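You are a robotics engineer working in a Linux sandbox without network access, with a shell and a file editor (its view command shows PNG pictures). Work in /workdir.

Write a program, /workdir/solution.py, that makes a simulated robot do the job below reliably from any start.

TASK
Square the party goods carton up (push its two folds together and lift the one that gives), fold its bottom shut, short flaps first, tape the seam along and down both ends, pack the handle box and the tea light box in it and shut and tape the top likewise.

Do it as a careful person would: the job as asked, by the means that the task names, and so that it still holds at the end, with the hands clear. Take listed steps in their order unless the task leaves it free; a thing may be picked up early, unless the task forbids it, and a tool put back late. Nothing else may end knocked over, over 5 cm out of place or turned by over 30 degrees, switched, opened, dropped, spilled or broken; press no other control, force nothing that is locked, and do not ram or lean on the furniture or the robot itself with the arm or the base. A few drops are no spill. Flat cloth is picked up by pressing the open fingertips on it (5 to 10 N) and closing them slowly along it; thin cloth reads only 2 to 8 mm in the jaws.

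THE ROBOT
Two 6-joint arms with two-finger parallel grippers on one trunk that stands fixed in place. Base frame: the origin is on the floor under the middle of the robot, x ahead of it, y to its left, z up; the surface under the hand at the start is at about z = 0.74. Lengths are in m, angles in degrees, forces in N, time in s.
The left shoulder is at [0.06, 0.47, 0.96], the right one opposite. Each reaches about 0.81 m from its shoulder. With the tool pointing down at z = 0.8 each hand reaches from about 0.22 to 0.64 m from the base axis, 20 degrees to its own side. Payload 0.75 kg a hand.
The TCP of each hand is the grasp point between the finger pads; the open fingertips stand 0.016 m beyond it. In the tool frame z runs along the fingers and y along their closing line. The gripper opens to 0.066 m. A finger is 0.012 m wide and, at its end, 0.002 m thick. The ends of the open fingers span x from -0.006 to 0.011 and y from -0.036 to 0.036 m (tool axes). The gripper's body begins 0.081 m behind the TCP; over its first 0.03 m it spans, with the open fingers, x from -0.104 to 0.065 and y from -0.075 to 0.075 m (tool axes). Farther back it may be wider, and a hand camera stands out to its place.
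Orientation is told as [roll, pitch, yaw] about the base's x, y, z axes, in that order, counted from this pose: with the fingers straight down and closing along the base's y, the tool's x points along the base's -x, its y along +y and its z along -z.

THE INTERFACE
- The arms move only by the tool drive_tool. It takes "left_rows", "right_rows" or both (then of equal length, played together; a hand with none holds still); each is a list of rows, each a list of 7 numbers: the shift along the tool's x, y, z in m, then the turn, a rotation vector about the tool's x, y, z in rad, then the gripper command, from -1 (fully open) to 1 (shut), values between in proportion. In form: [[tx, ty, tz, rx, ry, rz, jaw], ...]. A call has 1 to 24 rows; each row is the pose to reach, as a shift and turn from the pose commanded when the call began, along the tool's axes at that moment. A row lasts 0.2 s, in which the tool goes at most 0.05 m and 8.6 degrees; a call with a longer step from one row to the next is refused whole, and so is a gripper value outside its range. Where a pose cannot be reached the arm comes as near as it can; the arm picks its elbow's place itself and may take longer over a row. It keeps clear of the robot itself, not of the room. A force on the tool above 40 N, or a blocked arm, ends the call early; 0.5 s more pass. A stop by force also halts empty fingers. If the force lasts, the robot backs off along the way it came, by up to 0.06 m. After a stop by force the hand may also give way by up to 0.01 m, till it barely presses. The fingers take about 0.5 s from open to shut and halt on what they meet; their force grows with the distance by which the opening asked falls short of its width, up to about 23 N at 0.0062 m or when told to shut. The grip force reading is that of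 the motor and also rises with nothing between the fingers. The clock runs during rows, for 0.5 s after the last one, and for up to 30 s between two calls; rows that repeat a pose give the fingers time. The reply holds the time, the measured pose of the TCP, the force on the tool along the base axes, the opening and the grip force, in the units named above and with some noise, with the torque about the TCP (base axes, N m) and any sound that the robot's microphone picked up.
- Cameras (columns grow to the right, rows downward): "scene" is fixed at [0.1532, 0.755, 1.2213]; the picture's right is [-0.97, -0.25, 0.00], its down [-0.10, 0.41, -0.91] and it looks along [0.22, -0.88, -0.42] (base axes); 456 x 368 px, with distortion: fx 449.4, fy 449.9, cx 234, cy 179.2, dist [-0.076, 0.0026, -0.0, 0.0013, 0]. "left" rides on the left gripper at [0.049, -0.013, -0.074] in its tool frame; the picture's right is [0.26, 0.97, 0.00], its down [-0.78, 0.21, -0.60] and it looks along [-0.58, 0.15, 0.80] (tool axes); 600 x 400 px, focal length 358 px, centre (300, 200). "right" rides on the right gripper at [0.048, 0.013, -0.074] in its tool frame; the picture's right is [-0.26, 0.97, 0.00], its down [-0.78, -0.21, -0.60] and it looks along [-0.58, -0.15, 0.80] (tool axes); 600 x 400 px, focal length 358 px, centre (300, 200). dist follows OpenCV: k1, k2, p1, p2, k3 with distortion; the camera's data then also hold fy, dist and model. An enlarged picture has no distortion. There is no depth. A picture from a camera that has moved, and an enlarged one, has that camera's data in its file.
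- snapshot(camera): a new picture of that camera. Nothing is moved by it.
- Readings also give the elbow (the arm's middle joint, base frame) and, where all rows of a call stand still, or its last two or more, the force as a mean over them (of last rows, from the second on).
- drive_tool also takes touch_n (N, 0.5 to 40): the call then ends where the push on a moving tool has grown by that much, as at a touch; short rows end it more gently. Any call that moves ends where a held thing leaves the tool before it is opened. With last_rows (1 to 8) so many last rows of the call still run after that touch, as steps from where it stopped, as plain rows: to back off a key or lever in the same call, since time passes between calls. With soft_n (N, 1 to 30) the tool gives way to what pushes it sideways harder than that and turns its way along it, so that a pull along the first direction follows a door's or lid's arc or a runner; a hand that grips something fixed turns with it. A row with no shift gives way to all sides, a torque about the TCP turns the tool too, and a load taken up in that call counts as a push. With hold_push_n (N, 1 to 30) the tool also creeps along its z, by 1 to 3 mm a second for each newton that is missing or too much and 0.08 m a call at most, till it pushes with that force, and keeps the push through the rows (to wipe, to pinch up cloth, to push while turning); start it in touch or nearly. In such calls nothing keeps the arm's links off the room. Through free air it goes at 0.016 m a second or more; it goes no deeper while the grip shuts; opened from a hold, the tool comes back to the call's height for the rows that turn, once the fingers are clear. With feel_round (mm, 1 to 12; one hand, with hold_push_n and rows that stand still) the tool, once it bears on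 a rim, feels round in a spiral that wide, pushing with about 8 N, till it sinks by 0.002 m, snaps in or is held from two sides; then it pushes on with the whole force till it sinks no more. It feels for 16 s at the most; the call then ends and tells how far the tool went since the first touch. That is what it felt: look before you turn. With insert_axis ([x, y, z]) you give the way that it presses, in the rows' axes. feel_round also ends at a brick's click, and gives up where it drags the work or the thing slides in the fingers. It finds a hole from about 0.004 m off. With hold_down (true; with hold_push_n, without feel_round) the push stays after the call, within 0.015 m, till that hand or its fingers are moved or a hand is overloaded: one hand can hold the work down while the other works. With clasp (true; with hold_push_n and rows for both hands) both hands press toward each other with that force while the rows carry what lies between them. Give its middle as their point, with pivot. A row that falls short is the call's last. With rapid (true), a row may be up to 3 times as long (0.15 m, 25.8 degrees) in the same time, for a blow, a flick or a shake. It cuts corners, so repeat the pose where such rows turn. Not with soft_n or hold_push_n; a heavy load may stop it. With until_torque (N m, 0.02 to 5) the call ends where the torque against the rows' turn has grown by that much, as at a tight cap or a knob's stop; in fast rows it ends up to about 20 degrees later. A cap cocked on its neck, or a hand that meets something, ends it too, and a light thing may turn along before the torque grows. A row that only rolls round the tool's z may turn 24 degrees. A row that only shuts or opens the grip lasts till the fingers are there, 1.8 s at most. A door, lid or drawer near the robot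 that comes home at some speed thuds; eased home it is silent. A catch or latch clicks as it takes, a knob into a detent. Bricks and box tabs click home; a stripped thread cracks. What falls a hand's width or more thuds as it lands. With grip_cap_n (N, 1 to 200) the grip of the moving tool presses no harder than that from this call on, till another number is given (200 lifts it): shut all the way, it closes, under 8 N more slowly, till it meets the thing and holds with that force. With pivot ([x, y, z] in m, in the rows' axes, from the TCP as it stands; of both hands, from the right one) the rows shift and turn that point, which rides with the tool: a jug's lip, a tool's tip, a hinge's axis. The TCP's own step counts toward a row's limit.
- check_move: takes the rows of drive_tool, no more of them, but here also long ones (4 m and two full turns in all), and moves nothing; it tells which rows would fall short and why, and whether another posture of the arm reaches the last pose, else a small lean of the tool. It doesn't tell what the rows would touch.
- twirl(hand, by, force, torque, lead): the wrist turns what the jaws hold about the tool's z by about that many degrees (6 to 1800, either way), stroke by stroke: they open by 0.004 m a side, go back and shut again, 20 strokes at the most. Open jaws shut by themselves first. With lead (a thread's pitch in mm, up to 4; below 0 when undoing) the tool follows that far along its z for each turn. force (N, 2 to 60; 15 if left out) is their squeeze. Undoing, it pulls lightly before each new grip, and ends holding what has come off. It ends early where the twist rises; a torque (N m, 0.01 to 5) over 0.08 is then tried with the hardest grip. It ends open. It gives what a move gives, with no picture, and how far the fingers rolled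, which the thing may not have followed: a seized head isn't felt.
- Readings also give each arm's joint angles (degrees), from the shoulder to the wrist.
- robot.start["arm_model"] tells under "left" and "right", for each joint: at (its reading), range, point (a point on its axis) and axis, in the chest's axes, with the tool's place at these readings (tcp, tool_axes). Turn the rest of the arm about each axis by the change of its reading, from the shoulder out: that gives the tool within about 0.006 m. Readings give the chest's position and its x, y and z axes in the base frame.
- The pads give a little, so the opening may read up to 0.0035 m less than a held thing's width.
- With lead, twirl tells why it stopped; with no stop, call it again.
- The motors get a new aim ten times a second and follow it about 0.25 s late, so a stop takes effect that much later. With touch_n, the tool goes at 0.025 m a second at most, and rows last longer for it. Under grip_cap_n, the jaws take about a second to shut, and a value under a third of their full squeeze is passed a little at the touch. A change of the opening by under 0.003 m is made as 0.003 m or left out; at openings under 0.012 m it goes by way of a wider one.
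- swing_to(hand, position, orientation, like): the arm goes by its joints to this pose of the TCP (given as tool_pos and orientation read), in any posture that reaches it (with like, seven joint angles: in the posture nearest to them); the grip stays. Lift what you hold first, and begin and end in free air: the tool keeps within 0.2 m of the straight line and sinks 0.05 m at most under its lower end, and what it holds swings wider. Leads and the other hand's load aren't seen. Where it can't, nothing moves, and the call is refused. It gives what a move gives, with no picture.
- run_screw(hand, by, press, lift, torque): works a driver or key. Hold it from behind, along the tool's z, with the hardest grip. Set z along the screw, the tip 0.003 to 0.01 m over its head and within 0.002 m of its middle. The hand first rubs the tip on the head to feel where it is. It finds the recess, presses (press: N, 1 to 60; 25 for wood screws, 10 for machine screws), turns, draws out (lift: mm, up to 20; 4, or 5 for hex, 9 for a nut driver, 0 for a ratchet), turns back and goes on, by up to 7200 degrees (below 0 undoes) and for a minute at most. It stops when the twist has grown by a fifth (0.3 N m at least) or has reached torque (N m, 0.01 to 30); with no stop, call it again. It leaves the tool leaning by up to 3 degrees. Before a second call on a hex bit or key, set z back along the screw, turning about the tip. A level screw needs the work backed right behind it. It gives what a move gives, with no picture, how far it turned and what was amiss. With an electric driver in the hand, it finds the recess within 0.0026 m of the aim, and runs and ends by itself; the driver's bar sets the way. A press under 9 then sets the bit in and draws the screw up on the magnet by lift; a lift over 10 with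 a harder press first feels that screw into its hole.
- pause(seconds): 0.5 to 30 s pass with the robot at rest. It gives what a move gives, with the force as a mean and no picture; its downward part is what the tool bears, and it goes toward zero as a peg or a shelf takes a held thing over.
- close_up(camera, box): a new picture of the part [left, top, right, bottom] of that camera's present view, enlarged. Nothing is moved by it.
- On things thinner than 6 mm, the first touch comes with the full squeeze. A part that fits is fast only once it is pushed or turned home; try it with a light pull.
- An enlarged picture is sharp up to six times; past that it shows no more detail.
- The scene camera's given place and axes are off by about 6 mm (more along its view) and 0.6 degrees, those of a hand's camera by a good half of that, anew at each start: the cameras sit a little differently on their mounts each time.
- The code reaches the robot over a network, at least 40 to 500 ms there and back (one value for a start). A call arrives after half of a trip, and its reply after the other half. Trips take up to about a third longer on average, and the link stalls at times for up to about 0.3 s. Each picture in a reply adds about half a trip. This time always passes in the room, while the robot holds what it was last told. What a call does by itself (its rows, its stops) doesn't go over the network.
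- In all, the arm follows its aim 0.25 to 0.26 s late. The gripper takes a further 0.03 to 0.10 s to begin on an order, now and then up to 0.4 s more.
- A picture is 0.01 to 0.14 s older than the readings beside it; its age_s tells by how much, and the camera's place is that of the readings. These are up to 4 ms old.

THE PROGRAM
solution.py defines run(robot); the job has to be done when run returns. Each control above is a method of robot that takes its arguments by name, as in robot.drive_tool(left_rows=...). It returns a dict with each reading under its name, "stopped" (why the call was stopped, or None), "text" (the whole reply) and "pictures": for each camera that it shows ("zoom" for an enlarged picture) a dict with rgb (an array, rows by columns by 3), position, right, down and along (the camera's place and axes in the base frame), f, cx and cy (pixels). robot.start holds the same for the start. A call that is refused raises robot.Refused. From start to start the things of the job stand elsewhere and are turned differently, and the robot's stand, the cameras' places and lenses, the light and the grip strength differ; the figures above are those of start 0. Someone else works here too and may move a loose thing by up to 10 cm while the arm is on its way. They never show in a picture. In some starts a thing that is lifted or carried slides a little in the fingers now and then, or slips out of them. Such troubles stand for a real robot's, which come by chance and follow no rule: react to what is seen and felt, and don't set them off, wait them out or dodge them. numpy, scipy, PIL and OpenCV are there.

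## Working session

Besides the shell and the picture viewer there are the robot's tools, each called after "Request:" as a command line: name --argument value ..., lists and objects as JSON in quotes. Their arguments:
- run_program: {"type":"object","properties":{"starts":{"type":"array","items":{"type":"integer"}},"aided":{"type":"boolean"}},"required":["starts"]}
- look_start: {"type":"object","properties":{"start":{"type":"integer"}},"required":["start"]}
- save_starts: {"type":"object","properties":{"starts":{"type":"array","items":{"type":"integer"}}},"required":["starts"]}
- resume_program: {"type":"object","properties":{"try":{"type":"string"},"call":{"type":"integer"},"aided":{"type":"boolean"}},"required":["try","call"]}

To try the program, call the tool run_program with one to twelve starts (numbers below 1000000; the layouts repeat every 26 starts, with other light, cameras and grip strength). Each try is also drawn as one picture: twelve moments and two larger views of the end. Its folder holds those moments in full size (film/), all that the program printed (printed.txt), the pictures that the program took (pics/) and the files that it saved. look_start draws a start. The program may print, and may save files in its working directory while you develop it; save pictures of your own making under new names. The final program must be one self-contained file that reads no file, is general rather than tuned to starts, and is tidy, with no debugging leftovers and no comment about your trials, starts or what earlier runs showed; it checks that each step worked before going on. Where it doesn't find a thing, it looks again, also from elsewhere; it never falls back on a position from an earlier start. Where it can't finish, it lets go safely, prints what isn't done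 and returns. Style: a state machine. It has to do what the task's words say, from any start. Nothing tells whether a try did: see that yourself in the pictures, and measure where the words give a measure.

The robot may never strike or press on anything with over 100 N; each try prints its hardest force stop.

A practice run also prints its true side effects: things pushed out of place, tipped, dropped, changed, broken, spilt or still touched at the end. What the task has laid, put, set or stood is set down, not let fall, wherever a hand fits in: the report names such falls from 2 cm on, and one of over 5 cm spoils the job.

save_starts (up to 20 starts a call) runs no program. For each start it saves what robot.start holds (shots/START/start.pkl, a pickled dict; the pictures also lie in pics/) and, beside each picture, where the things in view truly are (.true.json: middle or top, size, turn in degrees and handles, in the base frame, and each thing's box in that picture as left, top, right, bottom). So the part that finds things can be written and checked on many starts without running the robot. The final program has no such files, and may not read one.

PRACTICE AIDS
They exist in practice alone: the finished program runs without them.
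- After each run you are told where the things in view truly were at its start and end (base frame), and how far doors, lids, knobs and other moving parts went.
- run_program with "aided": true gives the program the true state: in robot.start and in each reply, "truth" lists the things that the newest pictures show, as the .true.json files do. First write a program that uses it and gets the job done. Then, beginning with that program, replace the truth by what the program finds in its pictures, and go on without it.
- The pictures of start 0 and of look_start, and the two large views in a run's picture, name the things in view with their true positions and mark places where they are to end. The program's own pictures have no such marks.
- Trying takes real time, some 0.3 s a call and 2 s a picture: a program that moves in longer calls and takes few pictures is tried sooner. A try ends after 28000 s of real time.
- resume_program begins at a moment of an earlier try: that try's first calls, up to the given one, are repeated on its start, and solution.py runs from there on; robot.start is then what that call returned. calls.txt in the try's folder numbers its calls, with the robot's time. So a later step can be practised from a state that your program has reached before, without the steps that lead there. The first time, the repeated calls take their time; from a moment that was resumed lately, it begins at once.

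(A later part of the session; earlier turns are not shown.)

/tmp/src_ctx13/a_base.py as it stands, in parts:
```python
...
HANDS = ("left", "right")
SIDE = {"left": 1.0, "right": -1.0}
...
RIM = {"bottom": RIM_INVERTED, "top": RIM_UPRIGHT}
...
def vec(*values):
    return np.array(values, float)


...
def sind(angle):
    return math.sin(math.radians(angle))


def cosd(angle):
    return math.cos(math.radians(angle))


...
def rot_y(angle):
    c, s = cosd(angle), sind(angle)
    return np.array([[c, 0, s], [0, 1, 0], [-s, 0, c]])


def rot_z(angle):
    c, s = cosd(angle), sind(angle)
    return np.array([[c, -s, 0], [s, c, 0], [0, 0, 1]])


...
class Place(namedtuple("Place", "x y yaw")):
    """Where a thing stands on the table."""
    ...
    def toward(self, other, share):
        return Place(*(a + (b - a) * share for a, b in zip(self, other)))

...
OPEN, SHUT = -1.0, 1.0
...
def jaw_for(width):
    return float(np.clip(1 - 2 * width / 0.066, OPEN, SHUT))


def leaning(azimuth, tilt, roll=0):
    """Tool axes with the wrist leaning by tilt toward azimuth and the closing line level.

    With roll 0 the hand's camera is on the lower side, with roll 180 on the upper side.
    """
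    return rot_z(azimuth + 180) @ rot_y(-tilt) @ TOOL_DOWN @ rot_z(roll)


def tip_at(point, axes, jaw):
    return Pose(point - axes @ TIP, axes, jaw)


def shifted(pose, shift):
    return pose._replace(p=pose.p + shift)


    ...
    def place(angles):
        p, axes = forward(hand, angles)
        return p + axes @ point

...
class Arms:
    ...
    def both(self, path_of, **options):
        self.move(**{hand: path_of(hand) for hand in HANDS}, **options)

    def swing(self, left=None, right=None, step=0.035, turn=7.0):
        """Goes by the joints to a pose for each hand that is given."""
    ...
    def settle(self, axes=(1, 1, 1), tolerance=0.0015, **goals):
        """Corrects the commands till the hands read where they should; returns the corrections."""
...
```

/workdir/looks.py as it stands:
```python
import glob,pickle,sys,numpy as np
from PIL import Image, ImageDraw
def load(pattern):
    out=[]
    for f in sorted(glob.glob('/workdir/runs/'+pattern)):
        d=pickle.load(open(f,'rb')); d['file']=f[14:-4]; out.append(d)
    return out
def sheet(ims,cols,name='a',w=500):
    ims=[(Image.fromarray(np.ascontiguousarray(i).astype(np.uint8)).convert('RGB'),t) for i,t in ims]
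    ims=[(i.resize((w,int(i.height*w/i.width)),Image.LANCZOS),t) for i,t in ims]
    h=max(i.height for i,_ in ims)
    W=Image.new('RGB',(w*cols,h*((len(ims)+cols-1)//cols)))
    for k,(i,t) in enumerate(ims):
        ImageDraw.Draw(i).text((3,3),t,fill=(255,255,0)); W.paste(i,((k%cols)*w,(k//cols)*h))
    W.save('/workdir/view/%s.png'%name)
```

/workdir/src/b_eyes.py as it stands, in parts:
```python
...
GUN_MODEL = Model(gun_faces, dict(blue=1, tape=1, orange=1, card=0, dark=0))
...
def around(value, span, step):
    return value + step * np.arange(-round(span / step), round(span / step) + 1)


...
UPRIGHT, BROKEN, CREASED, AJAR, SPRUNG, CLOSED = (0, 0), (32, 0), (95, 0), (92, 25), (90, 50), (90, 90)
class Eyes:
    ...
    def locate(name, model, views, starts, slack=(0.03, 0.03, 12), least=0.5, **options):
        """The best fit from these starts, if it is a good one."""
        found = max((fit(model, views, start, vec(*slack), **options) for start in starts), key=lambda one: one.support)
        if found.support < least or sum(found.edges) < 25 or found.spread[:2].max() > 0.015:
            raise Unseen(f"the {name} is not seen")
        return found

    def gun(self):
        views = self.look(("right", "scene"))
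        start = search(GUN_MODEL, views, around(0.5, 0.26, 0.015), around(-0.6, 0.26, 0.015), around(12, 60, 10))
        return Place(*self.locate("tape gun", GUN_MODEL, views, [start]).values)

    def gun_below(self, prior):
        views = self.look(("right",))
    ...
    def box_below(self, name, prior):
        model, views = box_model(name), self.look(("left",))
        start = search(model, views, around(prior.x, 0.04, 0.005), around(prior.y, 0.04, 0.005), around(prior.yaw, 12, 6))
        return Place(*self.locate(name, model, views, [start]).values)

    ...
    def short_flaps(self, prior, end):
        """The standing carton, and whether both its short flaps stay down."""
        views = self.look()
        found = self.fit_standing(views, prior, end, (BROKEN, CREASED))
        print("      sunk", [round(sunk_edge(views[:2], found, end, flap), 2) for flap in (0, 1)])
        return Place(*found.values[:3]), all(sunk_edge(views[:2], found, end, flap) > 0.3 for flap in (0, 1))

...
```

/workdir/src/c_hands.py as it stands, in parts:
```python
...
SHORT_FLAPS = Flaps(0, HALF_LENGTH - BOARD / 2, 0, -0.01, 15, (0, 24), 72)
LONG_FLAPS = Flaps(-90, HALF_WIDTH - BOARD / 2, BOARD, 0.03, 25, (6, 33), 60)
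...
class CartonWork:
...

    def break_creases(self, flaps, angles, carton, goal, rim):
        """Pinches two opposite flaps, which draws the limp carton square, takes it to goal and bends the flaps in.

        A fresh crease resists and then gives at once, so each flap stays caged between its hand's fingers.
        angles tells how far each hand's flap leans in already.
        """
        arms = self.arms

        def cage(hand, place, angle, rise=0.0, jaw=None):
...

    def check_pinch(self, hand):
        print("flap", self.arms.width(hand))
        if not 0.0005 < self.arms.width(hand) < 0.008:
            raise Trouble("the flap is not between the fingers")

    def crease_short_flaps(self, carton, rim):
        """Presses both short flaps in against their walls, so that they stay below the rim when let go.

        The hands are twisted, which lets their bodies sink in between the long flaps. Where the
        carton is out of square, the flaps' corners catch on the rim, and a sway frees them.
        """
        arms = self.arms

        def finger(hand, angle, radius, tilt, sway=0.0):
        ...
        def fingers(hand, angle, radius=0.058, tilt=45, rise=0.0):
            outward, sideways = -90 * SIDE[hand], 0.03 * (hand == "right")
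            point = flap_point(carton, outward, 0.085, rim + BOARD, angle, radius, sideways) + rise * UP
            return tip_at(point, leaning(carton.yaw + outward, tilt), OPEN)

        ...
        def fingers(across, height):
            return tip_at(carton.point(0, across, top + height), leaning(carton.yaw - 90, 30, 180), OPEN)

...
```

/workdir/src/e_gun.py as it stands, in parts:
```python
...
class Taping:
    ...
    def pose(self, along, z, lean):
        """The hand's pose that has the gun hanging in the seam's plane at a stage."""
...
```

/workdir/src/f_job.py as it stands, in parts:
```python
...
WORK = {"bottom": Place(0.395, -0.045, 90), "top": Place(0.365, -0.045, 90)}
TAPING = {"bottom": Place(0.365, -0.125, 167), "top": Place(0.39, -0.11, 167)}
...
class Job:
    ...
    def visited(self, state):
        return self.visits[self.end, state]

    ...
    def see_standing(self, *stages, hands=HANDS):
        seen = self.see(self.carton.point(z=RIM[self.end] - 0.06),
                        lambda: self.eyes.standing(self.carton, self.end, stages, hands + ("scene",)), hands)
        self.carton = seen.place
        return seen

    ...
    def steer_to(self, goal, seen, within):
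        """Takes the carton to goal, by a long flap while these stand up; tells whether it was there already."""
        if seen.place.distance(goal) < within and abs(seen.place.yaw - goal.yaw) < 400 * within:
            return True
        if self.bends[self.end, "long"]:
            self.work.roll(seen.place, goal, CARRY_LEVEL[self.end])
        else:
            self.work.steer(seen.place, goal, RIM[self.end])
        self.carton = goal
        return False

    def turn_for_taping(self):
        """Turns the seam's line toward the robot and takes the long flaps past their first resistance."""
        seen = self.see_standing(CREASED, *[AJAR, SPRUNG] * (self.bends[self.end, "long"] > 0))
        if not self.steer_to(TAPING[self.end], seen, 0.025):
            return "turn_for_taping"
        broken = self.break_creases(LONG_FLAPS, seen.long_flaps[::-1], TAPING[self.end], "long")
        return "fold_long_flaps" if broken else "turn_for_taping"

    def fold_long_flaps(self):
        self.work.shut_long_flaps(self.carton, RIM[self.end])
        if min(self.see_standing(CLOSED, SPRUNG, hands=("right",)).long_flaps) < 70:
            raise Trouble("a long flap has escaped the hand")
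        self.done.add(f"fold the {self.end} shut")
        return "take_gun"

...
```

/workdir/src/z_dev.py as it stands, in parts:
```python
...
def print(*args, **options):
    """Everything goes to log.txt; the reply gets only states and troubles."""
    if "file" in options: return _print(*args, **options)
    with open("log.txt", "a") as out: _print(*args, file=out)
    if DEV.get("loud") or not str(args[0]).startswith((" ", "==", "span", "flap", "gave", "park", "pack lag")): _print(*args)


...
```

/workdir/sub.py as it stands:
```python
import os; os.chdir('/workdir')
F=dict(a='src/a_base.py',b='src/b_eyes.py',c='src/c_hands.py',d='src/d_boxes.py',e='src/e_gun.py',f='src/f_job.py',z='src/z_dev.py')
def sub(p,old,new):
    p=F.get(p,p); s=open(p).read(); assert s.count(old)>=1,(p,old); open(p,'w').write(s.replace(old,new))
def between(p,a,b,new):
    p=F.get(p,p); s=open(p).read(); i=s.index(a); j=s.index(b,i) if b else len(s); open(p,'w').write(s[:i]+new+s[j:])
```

View /workdir/view/a.png

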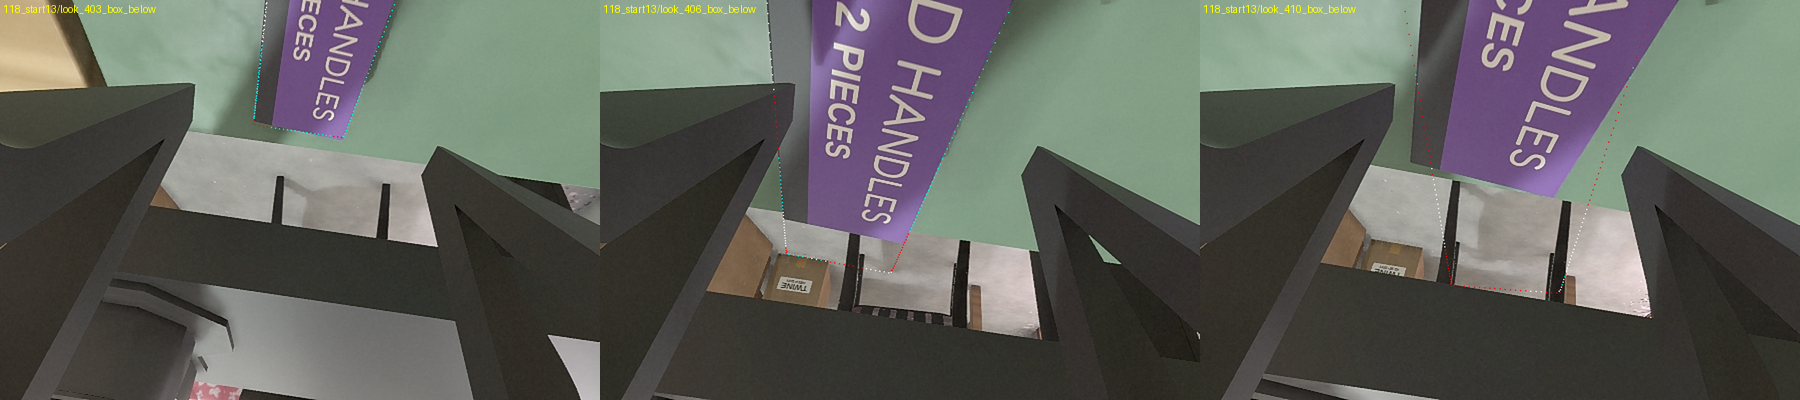

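```bash
cd /workdir; cat > /tmp/e1.py <<'EOF'
from sub import *
sub('b','''        return Place(*self.locate("tape gun", GUN_MODEL, views, [start]).values)

    def boxes''','''        return Place(*self.locate("tape gun", GUN_MODEL, views, [start, vec(*prior)]).values)

    def boxes''')
sub('b','''around(prior.yaw, 12, 6))
        return Place(*self.locate(name, model, views, [start]).values)''','''around(prior.yaw, 12, 6))
        return Place(*self.locate(name, model, views, [start, vec(*prior)]).values)''')
between('c','    def break_creases(','    def check_pinch','''    def break_creases(self, flaps, carton, goal, rim, fresh):
        """Pinches two opposite flaps, which draws the limp carton square, takes it to goal and bends the flaps in.

        A fresh crease resists and then gives at once, so each flap stays caged between its hand's fingers.
        A flap that has given before leans in and is not pinched, only pushed.
        """
        arms = self.arms

        def cage(hand, place, angle, rise=0.0, jaw=None):
            wall = Place(place.x, place.y, place.yaw + flaps.wall + 90 - 90 * SIDE[hand])
            lean = np.interp(angle, (0, flaps.bend), flaps.leans)
            opening = 0.027 * sind(angle + lean) + 0.004 if angle else 0
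            point = wall.point(flaps.hinge - 0.058 * sind(angle) - opening / 2 * cosd(lean), flaps.nearer * SIDE[hand],
                               rim + flaps.lift + 0.058 * cosd(angle) + opening / 2 * sind(lean) + rise)
            axes = rot_z(wall.yaw) @ rot_y(lean + 150 * rise) @ leaning(90 * SIDE[hand], flaps.tilt)
            return tip_at(point, axes, jaw_for(opening) if jaw is None else jaw)

        over = {hand: cage(hand, carton, 0, 0.06, OPEN) for hand in HANDS}
        arms.swing(**over)
        trims = arms.settle(**over)
        arms.both(lambda hand: shifted(cage(hand, carton, 0, 0, OPEN), trims[hand]), step=0.02)
        arms.both(lambda hand: shifted(cage(hand, carton, 0), trims[hand]), hold=4, grip_cap_n=200)
        for hand in HANDS * fresh:
            self.check_pinch(hand)
        arms.both(lambda hand: [shifted(cage(hand, carton.toward(goal, share), 0, 0.002), trims[hand])
                                for share in np.linspace(0, 1, 5)], step=0.012, turn=4)
        for angle in np.linspace(0, flaps.bend, 10)[1:]:
            arms.both(lambda hand: shifted(cage(hand, goal, angle), trims[hand]), step=0.005, hold=0)
        held_back = max(np.linalg.norm((arms.pose(hand).p - arms.command[hand].p)[:2]) for hand in HANDS)
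        print("flap held back", round(held_back, 3))
        arms.both(lambda hand: shifted(cage(hand, goal, 40, 0.06), trims[hand]), step=0.02)
        return held_back < 0.028

''')
between('f','    def break_creases(','    def crease_short_flaps','''    def break_creases(self, flaps, goal):
        """Bends a pair of flaps in and notes whether they were felt to give."""
        fresh = not self.bends[self.end, flaps] and self.visits[self.end, "missed"] < 2
        self.visits[self.end, "missed"] += fresh
        gave = self.work.break_creases(flaps, self.carton, goal, RIM[self.end], fresh)
        self.visits[self.end, "missed"] = 0
        self.bends[self.end, flaps] += 2 if gave else 1
        self.carton = goal

    def broken(self, flaps, angle):
        """Whether flaps that are seen to lean in by angle are past their first resistance."""
        return self.bends[self.end, flaps] >= (2 if angle > 10 else 4)

    def break_short_flaps(self):
        """Gets the carton square, to where both hands work on it, and its short flaps past their first resistance."""
        seen = self.see_standing(UPRIGHT, *[BROKEN] * (self.visited("break_short_flaps") > 1))
        if self.broken(SHORT_FLAPS, seen.short_flaps[1]):
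            return "crease_short_flaps"
        self.break_creases(SHORT_FLAPS, WORK[self.end])
        return "break_short_flaps"

''')
sub('f','''        if self.bends[self.end, "long"]:
            self.work.roll''','''        if self.bends[self.end, LONG_FLAPS]:
            self.work.roll''')
between('f','''        seen = self.see_standing(CREASED, *[AJAR''','    def fold_long_flaps','''        seen = self.see_standing(CREASED, *[AJAR, SPRUNG] * (self.bends[self.end, LONG_FLAPS] > 0))
        if not self.steer_to(TAPING[self.end], seen, 0.025):
            return "turn_for_taping"
        if self.broken(LONG_FLAPS, min(seen.long_flaps)):
            return "fold_long_flaps"
        self.break_creases(LONG_FLAPS, TAPING[self.end])
        return "turn_for_taping"

''')
EOF
python3 /tmp/e1.py; for s in 21 22 1; do echo == $s; head -45 runs/118_start$s/tape.txt | cut -c1-110; done; grep -n "roller\|tape_" runs/118_start{21,22,1}/log.txt | cut -c1-170 | head -50
```

```text
== 21
[253] (-166 20 11) side -3 read (-162 0 17) est (-162 0)  T0.01 w21.8 
[254] (-156 -54 3) side -3 read (-156 -1 -52) est (-156 -1)  T-0.26 w21.8 
[255] (-102 -54 -5) side -16 read (-120 -0 -56) est (-120 -0)  T0.81 w22.6 
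[256] (-100 -38 -3) side -15 read (-117 -1 -52) est (-117 -1)  T0.42 w22.6 
[257] (-95 -38 -3) side -15 read (-114 -0 -49) est (-114 -0)  T0.49 w22.8 
[258] (-90 -22 0) side -14 read (-110 -1 -33) est (-110 -1)  T0.43 w22.8 
[259] (-84 -22 0) side -14 read (-107 0 -30) est (-107 0)  T0.58 w22.8  rip
[260] (-80 -9 3) side -14 read (-104 1 -18) est (-104 1)  T0.58 w22.8 
[261] (-76 2 6) side -15 read (-102 1 -7) est (-102 1)  T0.53 w23.0  rip
[262] (-166 -7 11) side -3 read (-160 4 -11) est (-160 17)  T-0.26 w21.8  snap
[263] (-156 -54 3) side -3 read (-153 3 -57) est (-153 16)  T-0.03 w21.8 
[264] (-102 -54 -5) side -31 read (-121 -17 -56) est (-121 -4)  T0.80 w22.3 
[265] (-100 -38 -3) side -28 read (-118 -17 -51) est (-118 -4)  T0.56 w22.3 
[266] (-96 -22 0) side -25 read (-115 -14 -33) est (-115 -1)  T0.37 w22.4 
[267] (-90 -22 0) side -24 read (-110 -12 -33) est (-110 1)  T0.45 w22.8 
[268] (-84 -22 0) side -25 read (-109 -11 -32) est (-109 2)  T0.59 w22.8  rip
[269] (-81 -9 3) side -27 read (-105 -12 -18) est (-105 1)  T0.65 w22.8 
[270] (-78 2 6) side -28 read (-103 -13 -6) est (-103 0)  T0.54 w22.8 
[271] (-95 14 12) side -18 read (-103 -12 5) est (-103 -12)  T-0.02 w22.8 
[272] (-81 4 16) side -6 read (-102 8 2) est (-102 8)  T0.51 w22.8  rip
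[273] (-65 -11 18) side -6 read (-97 9 -5) est (-97 9)  T1.10 w23.1 
[274] (-65 -9 18) side -13 read (-95 9 -4) est (-95 9)  T1.07 w23.1 
[275] (-65 -7 18) side -20 read (-93 1 -4) est (-93 1)  T0.97 w23.5 
[276] (-48 -6 19) side -21 read (-87 -1 -1) est (-87 -1)  T1.22 w24.1 
[277] (-31 -5 22) side -20 read (-65 -7 4) est (-65 -7)  T0.98 w26.2 
[278] (-31 -4 22) side -14 read (-39 -13 -0) est (-39 -13)  T0.23 w23.8 
[279] (-31 -12 22) side -3 read (-38 -7 -0) est (-38 -7)  T0.39 w23.8 
[280] (-31 -18 22) side 2 read (-39 -4 -1) est (-39 -4)  T0.53 w23.8 
[284] (-13 -26 26) side 6 read (-32 3 -4) est (-50 3)  T0.91 w24.0 
[286] (5 -30 31) side 4 read (-13 0 -9) est (-31 0)  T0.91 w24.5 
[288] (23 -34 36) side 4 read (27 5 -34) est (9 5)  T-0.45 w22.4  snap
[290] (23 -42 36) side -0 read (27 3 -42) est (9 3)  T-0.40 w22.4 
[292] (23 -50 36) side -3 read (26 1 -50) est (8 1)  T-0.38 w22.4 
[294] (23 -57 36) side -3 read (26 -0 -57) est (8 -0)  T-0.41 w22.4 
[296] (23 -57 36) side -3 read (26 -0 -57) est (8 -0)  T-0.40 w22.4 
[298] (41 -61 41) side -3 read (42 -0 -61) est (24 -0)  T-0.54 w22.4 
[300] (41 -61 41) side -2 read (42 0 -61) est (24 0)  T-0.50 w22.4 
[302] (41 -61 41) side -2 read (42 0 -62) est (24 0)  T-0.52 w22.4 
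[304] (41 -61 41) side -3 read (42 1 -62) est (24 1)  T-0.50 w22.4 
[306] (41 -61 41) side -3 read (42 1 -62) est (24 1)  T-0.48 w22.4 
[308] (59 -65 46) side -3 read (60 -3 -66) est (42 -3)  T-0.58 w22.4 
[310] (59 -65 46) side -1 read (60 -0 -67) est (42 -0)  T-0.49 w22.4 
[312] (59 -65 46) side -1 read (60 0 -67) est (42 0)  T-0.45 w22.4 
[314] (59 -65 46) side -1 read (60 0 -67) est (42 0)  T-0.47 w22.4 
[316] (59 -65 46) side -1 read (59 1 -67) est (41 1)  T-0.46 w22.4 
== 22
[245] (-166 18 11) side -4 read (-167 1 12) est (-167 1)  T-0.03 w21.8 
[246] (-156 -54 3) side -4 read (-157 -0 -52) est (-157 -0)  T-0.26 w21.8 
[247] (-102 -54 -5) side -17 read (-107 -9 -56) est (-107 -9)  T0.12 w21.8 
[248] (-94 -54 -5) side -10 read (-96 -4 -69) est (-96 -4)  T-0.21 w21.8 
[249] (-86 -54 -5) side -7 read (-96 2 -68) est (-96 2)  T0.12 w21.8 
[250] (-78 -54 -5) side -8 read (-93 4 -68) est (-93 4)  T0.21 w21.8 
[251] (-70 -54 -5) side -12 read (-90 3 -67) est (-90 3)  T0.30 w21.8 
[252] (-66 -38 -3) side -14 read (-89 -0 -52) est (-89 -0)  T0.47 w21.9 
[253] (-66 -22 0) side -14 read (-88 1 -35) est (-88 1)  T0.40 w21.9 
[254] (-66 -22 0) side -15 read (-88 0 -35) est (-88 0)  T0.35 w21.9 
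[255] (-66 -22 0) side -15 read (-88 0 -34) est (-88 0)  T0.42 w21.9 
[256] (-66 -22 0) side -15 read (-88 0 -34) est (-88 0)  T0.42 w21.9 
[257] (-66 -22 0) side -16 read (-88 -0 -34) est (-88 -0)  T0.44 w21.9 
[258] (-66 -9 3) side -15 read (-88 -2 -22) est (-88 -2)  T0.31 w21.9 
[259] (-66 -9 3) side -14 read (-88 -2 -22) est (-88 -2)  T0.57 w21.9 
[260] (-66 2 6) side -13 read (-88 2 -9) est (-88 2)  T0.36 w21.9 
[261] (-66 2 6) side -15 read (-88 2 -9) est (-88 2)  T0.45 w21.9 
[262] (-166 -9 11) side -4 read (-164 3 -14) est (-164 16)  T-0.26 w21.8 
[263] (-156 -54 3) side -4 read (-157 4 -58) est (-157 17)  T0.04 w21.8 
[264] (-102 -54 -5) side -34 read (-107 -27 -57) est (-107 -14)  T0.10 w21.8 
[265] (-94 -54 -5) side -22 read (-97 -16 -71) est (-97 -3)  T-0.18 w21.8 
[266] (-86 -54 -5) side -20 read (-94 -11 -70) est (-94 2)  T0.04 w21.8 
[267] (-78 -54 -5) side -21 read (-93 -10 -68) est (-93 3)  T0.18 w21.8 
[268] (-70 -54 -5) side -24 read (-91 -10 -68) est (-91 3)  T0.29 w21.8 
[269] (-66 -38 -3) side -26 read (-89 -12 -53) est (-89 1)  T0.55 w21.8 
[270] (-66 -22 0) side -27 read (-89 -13 -36) est (-89 0)  T0.34 w21.9 
[271] (-66 -22 0) side -27 read (-89 -13 -36) est (-89 0)  T0.33 w21.9 
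[272] (-66 -22 0) side -28 read (-89 -13 -36) est (-89 0)  T0.33 w21.9 
[273] (-66 -22 0) side -28 read (-89 -13 -36) est (-89 -0)  T0.28 w21.9 
[274] (-66 -22 0) side -28 read (-89 -13 -36) est (-89 -0)  T0.49 w21.9 
[275] (-66 -9 3) side -27 read (-89 -12 -22) est (-89 1)  T0.22 w21.9 
[276] (-66 -9 3) side -28 read (-89 -13 -22) est (-89 0)  T0.32 w21.9 
[277] (-66 -9 3) side -28 read (-89 -13 -22) est (-89 0)  T0.25 w21.9 
[278] (-66 -9 3) side -28 read (-89 -13 -22) est (-89 0)  T0.27 w21.9 
[279] (-66 -9 3) side -28 read (-88 -13 -21) est (-88 -0)  T0.29 w21.9 
[280] (-66 2 6) side -28 read (-89 -15 -10) est (-89 -2)  T0.36 w21.9 
[281] (-66 2 6) side -26 read (-88 -14 -10) est (-88 -1)  T0.49 w21.9 
[282] (-166 -10 11) side -21 read (-165 -15 -16) est (-165 -28)  T-0.23 w21.8 
[283] (-156 -54 3) side -21 read (-157 -16 -58) est (-157 -29)  T0.02 w21.8 
[284] (-102 -54 -5) side -4 read (-108 1 -68) est (-108 -12)  T0.13 w21.8 
[285] (-94 -54 -5) side 5 read (-96 12 -68) est (-96 -1)  T-0.20 w21.8 
[286] (-86 -54 -5) side 6 read (-94 15 -68) est (-94 2)  T0.05 w21.8 
[287] (-78 -54 -5) side 5 read (-93 16 -66) est (-93 3)  T0.19 w21.8 
[288] (-70 -54 -5) side 2 read (-89 16 -66) est (-89 3)  T0.35 w21.8 
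[289] (-66 -38 -3) side -0 read (-88 14 -52) est (-88 1)  T0.49 w21.9 
== 1
[228] (-166 20 11) side -6 read (-164 -1 17) est (-164 -1)  T-0.03 w21.6 
[229] (-156 -54 3) side -6 read (-156 -2 -51) est (-156 -2)  T-0.24 w21.6 
[230] (-102 -54 -5) side -17 read (-129 0 -56) est (-129 0)  T0.98 w22.3  rip
[231] (-103 -38 -3) side -17 read (-126 -2 -50) est (-126 -2)  T0.73 w22.3 
[232] (-101 -22 0) side -16 read (-126 -2 -35) est (-126 -2)  T0.48 w22.3 
[233] (-95 -9 3) side -14 read (-123 2 -21) est (-123 2)  T0.48 w22.3  rip
[234] (-90 2 6) side -16 read (-121 2 -9) est (-121 2)  T0.58 w22.3  rip
[235] (-112 14 12) side -4 read (-121 3 4) est (-121 3)  T-0.02 w22.3 
[236] (-98 4 16) side -7 read (-123 6 1) est (-123 6)  T0.49 w22.3  rip
[237] (-82 -10 17) side -7 read (-118 11 -11) est (-118 11)  T0.80 w22.5 
[238] (-82 -12 17) side -15 read (-116 7 -9) est (-116 7)  T0.80 w22.7 
[239] (-82 -13 17) side -21 read (-115 0 -10) est (-115 0)  T0.79 w22.7 
[240] (-65 -15 18) side -21 read (-113 -1 -10) est (-113 -1)  T1.11 w23.1 
[241] (-48 -13 19) side -21 read (-105 3 -5) est (-105 3)  T1.41 w23.3 
[245] (-30 -9 22) side -23 read (-49 -13 -13) est (-67 -13)  T0.37 w21.6 
[247] (-30 -16 22) side -12 read (-48 -6 -16) est (-66 -6)  T0.47 w21.6 
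[249] (-12 -25 27) side -8 read (-43 2 -16) est (-61 2)  T0.76 w21.8 
[251] (6 -30 32) side -9 read (-40 2 -10) est (-58 2)  T1.25 w22.7 
[253] (24 -30 36) side -10 read (-34 1 5) est (-52 1)  T1.71 w23.1 
[255] (42 -26 41) side -11 read (-21 -1 20) est (-39 -1)  T2.12 w24.6 
[257] (60 -22 46) side -10 read (0 -6 32) est (-18 -6)  T2.27 w27.7 
[259] (78 -18 51) side -5 read (68 -4 -2) est (50 -4)  T0.43 w22.1 
[261] (78 -23 51) side -1 read (68 -4 -3) est (50 -4)  T0.82 w22.1 
[268] (96 -28 56) side 2 read (80 0 -4) est (62 0)  T1.01 w22.1 
[269] (114 -28 57) side 1 read (97 3 -4) est (79 3)  T1.14 w22.1 
[270] (132 -25 57) side -1 read (114 0 -3) est (96 0)  T1.12 w22.1 
[271] (140 -22 57) side -1 read (122 1 -3) est (104 1)  T0.99 w22.1 
[272] (148 -22 57) side -1 read (131 1 -3) est (113 1)  T1.01 w22.1 
[273] (156 -22 57) side -1 read (139 0 -3) est (121 0)  T1.01 w22.1 
[274] (164 -22 57) side -1 read (148 -1 -3) est (130 -1)  T1.05 w22.1 
[275] (172 -22 57) side -1 read (157 -2 -3) est (139 -2)  T1.07 w22.1 
[276] (180 -22 57) side -1 read (165 -2 -3) est (147 -2)  T1.09 w22.1 
[277] (188 -22 57) side -1 read (171 -2 -3) est (153 -2)  T1.07 w22.1 
[278] (196 -22 57) side -1 read (179 -1 -3) est (161 -1)  T1.18 w22.1 
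[279] (204 -22 57) side -1 read (200 -2 -10) est (182 -2)  T0.65 w22.3  rip
[280] (212 -22 57) side -1 read (210 2 -31) est (192 2)  T-0.50 w21.6 
[281] (212 30 57) side -1 read (212 3 14) est (194 3)  T-0.46 w21.6 
[282] (200 30 57) side 5 read (203 7 18) est (185 7)  T-0.29 w21.4 
[283] (193 30 57) side 5 read (196 8 18) est (178 8)  T-0.32 w21.4 
[284] (186 30 57) side 5 read (190 8 18) est (172 8)  T-0.40 w21.4 
[285] (179 30 57) side 5 read (182 9 18) est (164 9)  T-0.40 w21.4 
[286] (172 30 57) side 5 read (178 8 16) est (160 8)  T-0.57 w21.4 
[287] (165 30 57) side 5 read (178 7 15) est (160 7)  T-0.70 w21.4 
[288] (158 30 57) side 5 read (174 6 12) est (156 6)  T-0.88 w21.8 
[289] (148 30 57) side 5 read (163 6 12) est (145 6)  T-0.84 w21.8 
runs/118_start21/log.txt:63:== [239] bottom tape_far_end t=396
runs/118_start21/log.txt:65:   [243] roller (357 -167 170.1)err(-2 -8 0.1) at (-176 48 982) hand (140 18 183) err (-12 -0 1) sup 0.85 0.79
runs/118_start21/log.txt:67:   [246] roller UNSEEN sup 0.80 0.19
runs/118_start21/log.txt:69:   [249] roller (357 -169 170.2)err(-2 -10 0.2) at (-172 2 972) hand (144 21 186) err (-10 -1 -9) sup 0.80 0.77
runs/118_start21/log.txt:71:   [252] roller (357 -169 170.1)err(-2 -10 0.1) at (-155 -1 981) hand (138 26 181) err (-5 -4 -4) sup 0.82 0.65
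runs/118_start21/log.txt:72:== [280] bottom tape_seam t=444
runs/118_start21/log.txt:73:   [283] roller_on_top UNSEEN sup 0.17
runs/118_start21/log.txt:74:   [285] roller_on_top UNSEEN sup 0.17
runs/118_start21/log.txt:75:   [287] roller_on_top UNSEEN sup 0.21
runs/118_start21/log.txt:76:   [289] roller_on_top UNSEEN sup 0.20
runs/118_start21/log.txt:77:   [291] roller_on_top UNSEEN sup 0.22
runs/118_start21/log.txt:78:   [293] roller_on_top UNSEEN sup 0.16
runs/118_start21/log.txt:79:   [295] roller_on_top UNSEEN sup 0.13
runs/118_start21/log.txt:80:   [297] roller_on_top UNSEEN sup 0.14
runs/118_start21/log.txt:81:   [299] roller_on_top UNSEEN sup 0.15
runs/118_start21/log.txt:82:   [301] roller_on_top UNSEEN sup 0.14
runs/118_start21/log.txt:83:   [303] roller_on_top UNSEEN sup 0.15
runs/118_start21/log.txt:84:   [305] roller_on_top UNSEEN sup 0.15
runs/118_start21/log.txt:85:   [307] roller_on_top UNSEEN sup 0.14
runs/118_start21/log.txt:86:   [309] roller_on_top UNSEEN sup 0.11
runs/118_start21/log.txt:87:   [311] roller_on_top UNSEEN sup 0.09
runs/118_start21/log.txt:88:   [313] roller_on_top UNSEEN sup 0.11
runs/118_start21/log.txt:89:   [315] roller_on_top UNSEEN sup 0.09
runs/118_start21/log.txt:90:   [317] roller_on_top UNSEEN sup 0.09
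runs/118_start21/log.txt:91:   !! ('the left hand cannot reach [ 0.369 -0.103  0.977]',) [('tape_seam', 1879), ('steady', 1201)]
runs/118_start21/log.txt:92:tape_seam: the left hand cannot reach [ 0.369 -0.103  0.977]
runs/118_start21/log.txt:98:== [329] bottom tape_far_end t=504
runs/118_start21/log.txt:100:   [333] roller UNSEEN sup 0.63
runs/118_start21/log.txt:102:   [336] roller UNSEEN sup 0.56
runs/118_start21/log.txt:104:   [339] roller UNSEEN sup 0.61
runs/118_start21/log.txt:105:   [342] roller UNSEEN sup 0.28
runs/118_start21/log.txt:107:   [345] roller UNSEEN sup 0.53
runs/118_start21/log.txt:109:   [348] roller UNSEEN sup 0.63
runs/118_start21/log.txt:110:   !! ('the roller is not found over the seam',) [('tape_far_end', 1866), ('line_up', 1520)]
runs/118_start21/log.txt:111:tape_far_end: the roller is not found over the seam
runs/118_start22/log.txt:55:== [234] bottom tape_far_end t=452
runs/118_start22/log.txt:57:   [238] roller (377 -177 169.7) at (-146 68 985) hand (154 15 173) sup 0.50 0.83
runs/118_start22/log.txt:59:   [241] roller (388 -179 169.7) at (-140 -6 975) hand (146 24 172) sup 0.46 0.72
runs/118_start22/log.txt:61:   [244] roller (401 -182 169.1) at (-144 1 967) hand (148 25 170) sup 0.41 0.76
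runs/118_start22/log.txt:62:== [351] bottom tape_seam t=621
runs/118_start22/log.txt:64:   [355] roller_on_top (-39 30) true (-128 4) sup 0.36
runs/118_start22/log.txt:65:   [357] roller_on_top UNSEEN sup 0.04
runs/118_start22/log.txt:66:   [359] roller_on_top UNSEEN sup 0.03
runs/118_start22/log.txt:67:   [361] roller_on_top UNSEEN sup 0.16
runs/118_start22/log.txt:68:   [363] roller_on_top UNSEEN sup 0.11
runs/118_start22/log.txt:69:   [365] roller_on_top UNSEEN sup 0.07
runs/118_start22/log.txt:70:   !! ('the left hand cannot reach [ 0.413 -0.117  0.977]',) [('tape_seam', 1879), ('steady', 1201)]
runs/118_start22/log.txt:71:tape_seam: the left hand cannot reach [ 0.413 -0.117  0.977]
runs/118_start22/log.txt:77:== [378] bottom tape_far_end t=675
runs/118_start22/log.txt:79:   [382] roller UNSEEN sup 0.74
```

```bash
cd /workdir; cut -c1-100 runs/118_start13/tape.txt | head -80; grep -n "roller" runs/118_start13/log.txt | cut -c1-170
```

```text
[215] (-166 20 11) side 0 read (-165 3 18) est (-165 3)  T-0.41 w21.7 
[216] (-156 -54 3) side 0 read (-155 -0 -54) est (-155 -0)  T-0.07 w21.7 
[217] (-102 -54 -5) side -13 read (-122 -0 -55) est (-122 -0)  T0.83 w21.7 
[218] (-101 -38 -3) side -13 read (-122 1 -51) est (-122 1)  T0.45 w21.7 
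[219] (-95 -22 0) side -13 read (-116 1 -35) est (-116 1)  T0.77 w22.0 
[220] (-94 -9 3) side -14 read (-114 -3 -22) est (-114 -3)  T0.70 w22.0  rip
[221] (-91 2 6) side -11 read (-112 -1 -8) est (-112 -1)  T0.69 w22.0  rip
[222] (-166 -8 11) side 0 read (-163 1 -11) est (-163 14)  T-0.45 w21.7  snap
[223] (-156 -54 3) side 0 read (-155 1 -54) est (-155 14)  T-0.13 w21.7 
[224] (-102 -54 -5) side -27 read (-124 -13 -55) est (-124 -0)  T0.54 w21.7 
[225] (-97 -38 -3) side -27 read (-120 -11 -50) est (-120 2)  T0.65 w21.7 
[226] (-94 -22 0) side -28 read (-116 -15 -32) est (-116 -2)  T0.42 w21.7 
[227] (-88 -22 0) side -26 read (-114 -13 -33) est (-114 -0)  T0.91 w22.0 
[228] (-89 -9 3) side -26 read (-108 -14 -24) est (-108 -1)  T0.74 w22.0 
[229] (-87 2 6) side -25 read (-108 -15 -11) est (-108 -2)  T0.67 w22.0 
[230] (-166 -11 11) side -14 read (-162 -13 -17) est (-162 -26)  T-0.52 w21.7 
[231] (-156 -54 3) side -14 read (-155 -13 -54) est (-155 -26)  T-0.15 w21.7 
[232] (-102 -54 -5) side -1 read (-115 8 -67) est (-115 -5)  T0.46 w22.0 
[233] (-96 -38 -3) side 3 read (-111 11 -50) est (-111 -2)  T0.33 w22.0 
[234] (-89 -38 -3) side 4 read (-102 12 -42) est (-102 -1)  T0.68 w22.7 
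[235] (-87 -22 0) side 5 read (-103 13 -33) est (-103 -0)  T0.67 w22.7 
[236] (-84 -9 3) side 5 read (-102 14 -20) est (-102 1)  T0.51 w22.7  rip
[237] (-79 2 6) side 5 read (-101 13 -9) est (-101 0)  T0.79 w22.7 
[238] (-88 14 12) side 12 read (-97 16 4) est (-97 16)  T-0.08 w22.7 
[239] (-74 4 16) side -4 read (-97 10 -3) est (-97 10)  T0.53 w22.7 
[240] (-58 -11 18) side -4 read (-98 13 -6) est (-98 13)  T1.57 w22.7 
[241] (-58 -3 18) side -14 read (-90 2 5) est (-90 2)  T0.76 w22.7  rip
[242] (-41 -6 19) side -16 read (-57 -11 3) est (-57 -11)  T0.71 w22.7  rip
[243] (-41 -8 19) side -7 read (-54 -7 2) est (-54 -7)  T0.84 w22.7 
[244] (-41 -9 19) side -1 read (-53 -4 2) est (-53 -4)  T0.89 w22.7 
[245] (-24 -12 23) side 2 read (-40 1 -0) est (-40 1)  T0.98 w22.7  rip
[249] (-6 -15 28) side 1 read (-22 1 -3) est (-52 2)  T1.10 w22.7  rip
[251] (12 -17 33) side 2 read (-1 -1 -4) est (-28 -3)  T0.83 w22.7  rip
[253] (30 -21 38) side 7 read (19 4 -5) est (-5 -2)  T0.92 w22.7  rip
[255] (48 -25 43) side 12 read (35 7 -6) est (17 -3)  T1.24 w22.7  rip
[257] (66 -25 48) side 15 read (53 10 -7) est (36 -1)  T1.16 w22.7  rip
[262] (84 -26 53) side 17 read (68 16 -8) est (54 3)  T1.45 w22.7  rip
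[263] (102 -23 57) side 15 read (89 15 -8) est (76 2)  T1.23 w22.7  rip
[264] (120 -19 57) side 13 read (110 13 -8) est (96 0)  T0.70 w22.7  rip
[265] (128 -21 57) side 13 read (115 13 -8) est (102 -0)  T1.05 w22.7  rip
[266] (136 -21 57) side 13 read (124 12 -8) est (111 -1)  T1.16 w22.7 
[267] (144 -21 57) side 13 read (132 12 -8) est (119 -1)  T1.01 w22.7 
[268] (152 -21 57) side 13 read (148 15 -21) est (135 3)  T-0.27 w22.0 
[269] (152 30 57) side 13 read (151 13 20) est (138 0)  T-0.68 w22.0 
[270] (140 30 57) side 21 read (138 21 24) est (125 8)  T-0.52 w22.0 
[271] (133 30 57) side 21 read (132 21 24) est (119 8)  T-0.34 w22.0 
[272] (126 30 57) side 21 read (125 21 24) est (112 8)  T-0.34 w22.0 
[273] (119 30 57) side 21 read (119 21 25) est (106 8)  T-0.33 w22.0 
[274] (112 30 57) side 21 read (111 22 26) est (97 9)  T-0.16 w22.0 
[275] (105 30 57) side 21 read (103 22 26) est (90 9)  T-0.19 w22.0 
[276] (98 30 57) side 21 read (97 22 26) est (84 9)  T-0.25 w22.0 
[277] (91 30 57) side 21 read (90 21 26) est (76 8)  T-0.20 w22.0 
[278] (84 30 57) side 21 read (83 22 26) est (69 9)  T-0.24 w22.0 
[279] (152 18 57) side 21 read (147 21 18) est (134 8)  T-0.45 w22.0  snap
[280] (140 18 57) side 20 read (138 21 14) est (125 8)  T-0.26 w22.0 
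[281] (133 18 57) side 20 read (131 21 13) est (118 8)  T-0.27 w22.0 
[282] (126 18 57) side 20 read (128 20 13) est (115 7)  T-0.46 w22.0  rip
[283] (119 18 57) side 20 read (127 18 12) est (114 5)  T-0.65 w22.0 
[284] (112 18 57) side 20 read (122 18 10) est (109 5)  T-0.84 w22.7 
[285] (105 18 57) side 20 read (122 17 8) est (109 4)  T-1.25 w22.7 
[286] (96 18 57) side 20 read (121 15 7) est (107 2)  T-1.55 w22.7 
[287] (95 6 57) side 20 read (120 14 -4) est (107 1)  T-1.56 w22.7  rip
[288] (94 -6 57) side 20 read (120 14 -13) est (107 1)  T-1.46 w22.7 
[289] (94 -18 57) side 20 read (119 14 -21) est (106 1)  T-1.39 w22.7  rip
[290] (93 -30 57) side 20 read (119 13 -33) est (105 0)  T-1.45 w22.7 
[291] (93 -42 57) side 20 read (118 13 -44) est (105 1)  T-1.43 w22.7 
[292] (92 -54 57) side 20 read (118 13 -57) est (105 0)  T-1.51 w22.7 
[293] (152 -54 57) side 20 read (146 21 -53) est (133 8)  T-0.50 w22.7 
[294] (190 70 46) side 20 read (190 20 70) est (177 7)  T-0.54 w22.7  snap
54:   [208] roller (373 -130 164.9)err(2 -1 -2.1) at (-174 -73 983) hand (29 21 233) err (-3 -4 -8) sup 0.75 0.80
56:   [211] roller (373 -130 164.8)err(3 -2 -2.2) at (-148 -9 979) hand (22 28 223) err (6 -6 -0) sup 0.62 0.85
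58:   [214] roller (373 -130 164.0) at (-159 1 972) hand (26 30 221) sup 0.59 0.80
61:   [248] roller_on_top (-68 1) true (-68 -4) sup 0.78
63:   [250] roller_on_top (-50 -1) true (-53 -6) sup 0.76
65:   [252] roller_on_top (-25 -6) sup 0.76
67:   [254] roller_on_top (1 -6) sup 0.63
69:   [256] roller_on_top (18 -4) sup 0.76
71:   [258] roller_on_top (39 -3) sup 0.79
```

```bash
cd /workdir; ls -d runs/11[5-9]*; ls runs/119*/pics | head -30; ls runs/119*/pics | wc -l; cut -c1-150 runs/119*/tape.txt | head -50
```

```text
runs/115_start0
runs/116_start0
runs/117_start0
runs/118_start0
runs/118_start1
runs/118_start13
runs/118_start2
runs/118_start21
runs/118_start22
runs/118_start3
runs/118_start7
runs/119_start7
223_left.json
223_left.png
224_scene.json
224_scene.png
226_left.json
226_left.png
227_scene.json
227_scene.png
229_right.json
229_right.png
230_scene.json
230_scene.png
232_right.json
232_right.png
233_scene.json
233_scene.png
235_right.json
235_right.png
236_scene.json
236_scene.png
238_right.json
238_right.png
239_scene.json
239_scene.png
241_right.json
241_right.png
242_scene.json
242_scene.png
244_right.json
244_right.png
60
[194] (-166 13 11) side -2 read (-162 1 14) est (-162 1) true(-153 -7 15) lean 7 C(355 -155 167.9) F(7 5 -10) T-0.02 w22.0 
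[197] (-156 -54 3) side -2 read (-154 -0 -48) est (-154 -0) true(-146 -10 -44) lean -0 C(355 -155 167.9) F(-0 1 -0) T-0.23 w22.0 
[200] (-102 -54 -5) side -15 read (-124 1 -50) est (-124 1) true(-140 -8 -47) lean 1 C(355 -155 167.9) F(4 5 -8) T1.11 w23.1  rip
[203] (-104 -38 -3) side -16 read (-124 -1 -42) est (-124 -1) true(-142 -9 -38) lean 2 C(355 -155 167.9) F(-2 2 -9) T0.77 w23.1 
[206] (-103 -22 0) side -15 read (-124 -0 -29) est (-124 -0) true(-139 -9 -26) lean 4 C(355 -155 167.9) F(-14 -8 0) T0.63 w23.1  rip
[209] (-99 -9 3) side -15 read (-125 0 -14) est (-125 0) true(-140 -8 -10) lean 8 C(355 -155 167.9) F(-14 -9 2) T0.67 w23.1  rip
[212] (-97 2 6) side -15 read (-118 -3 3) est (-118 -3) true(-136 -10 7) lean 12 C(355 -155 167.9) F(-12 -6 5) T0.54 w23.1  rip
[215] (-110 14 12) side -2 read (-112 2 13) est (-112 2) true(-110 -6 13) lean 10 C(355 -155 167.9) F(-7 -6 3) T-0.16 w21.8 
[218] (-96 4 16) side -4 read (-106 -3 13) est (-106 -3) true(-104 -7 11) lean 16 C(355 -155 167.9) F(-5 -5 6) T0.12 w21.8 
[221] (-80 -10 17) side -4 read (-92 -7 9) est (-92 -7) true(-101 -6 11) lean 21 C(355 -155 167.9) F(-4 -4 10) T0.41 w22.2  rip
[224] (-80 -16 17) side 2 read (-88 -6 8) est (-88 -6) true(-101 -6 11) lean 22 C(355 -155 167.9) F(-2 -4 11) T0.47 w22.7 
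[227] (-63 -22 18) side 7 read (-81 1 5) est (-81 1) true(-98 -0 11) lean 26 C(355 -155 167.9) F(-3 -4 10) T0.79 w23.1 
[230] (-46 -24 19) side 6 read (-68 5 3) est (-68 5) true(-88 5 11) lean 28 C(355 -155 167.9) F(-4 -3 10) T0.97 w23.5 
```

```bash
cd /workdir; ls runs/119*/pics/*right.png | tr '\n' ' '; python3 -c "
from looks import *
import glob
fs=sorted(glob.glob('runs/119*/pics/*right.png'))
sel=[fs[i] for i in (0,1,2,6,9,12)]
sheet([(np.array(Image.open(f).convert('RGB')),f[-14:]) for f in sel],3,w=600)"
```

```text
runs/119_start7/pics/229_right.png runs/119_start7/pics/232_right.png runs/119_start7/pics/235_right.png runs/119_start7/pics/238_right.png runs/119_start7/pics/241_right.png runs/119_start7/pics/244_right.png runs/119_start7/pics/247_right.png runs/119_start7/pics/250_right.png runs/119_start7/pics/253_right.png runs/119_start7/pics/256_right.png runs/119_start7/pics/259_right.png runs/119_start7/pics/262_right.png runs/119_start7/pics/265_right.png 
```

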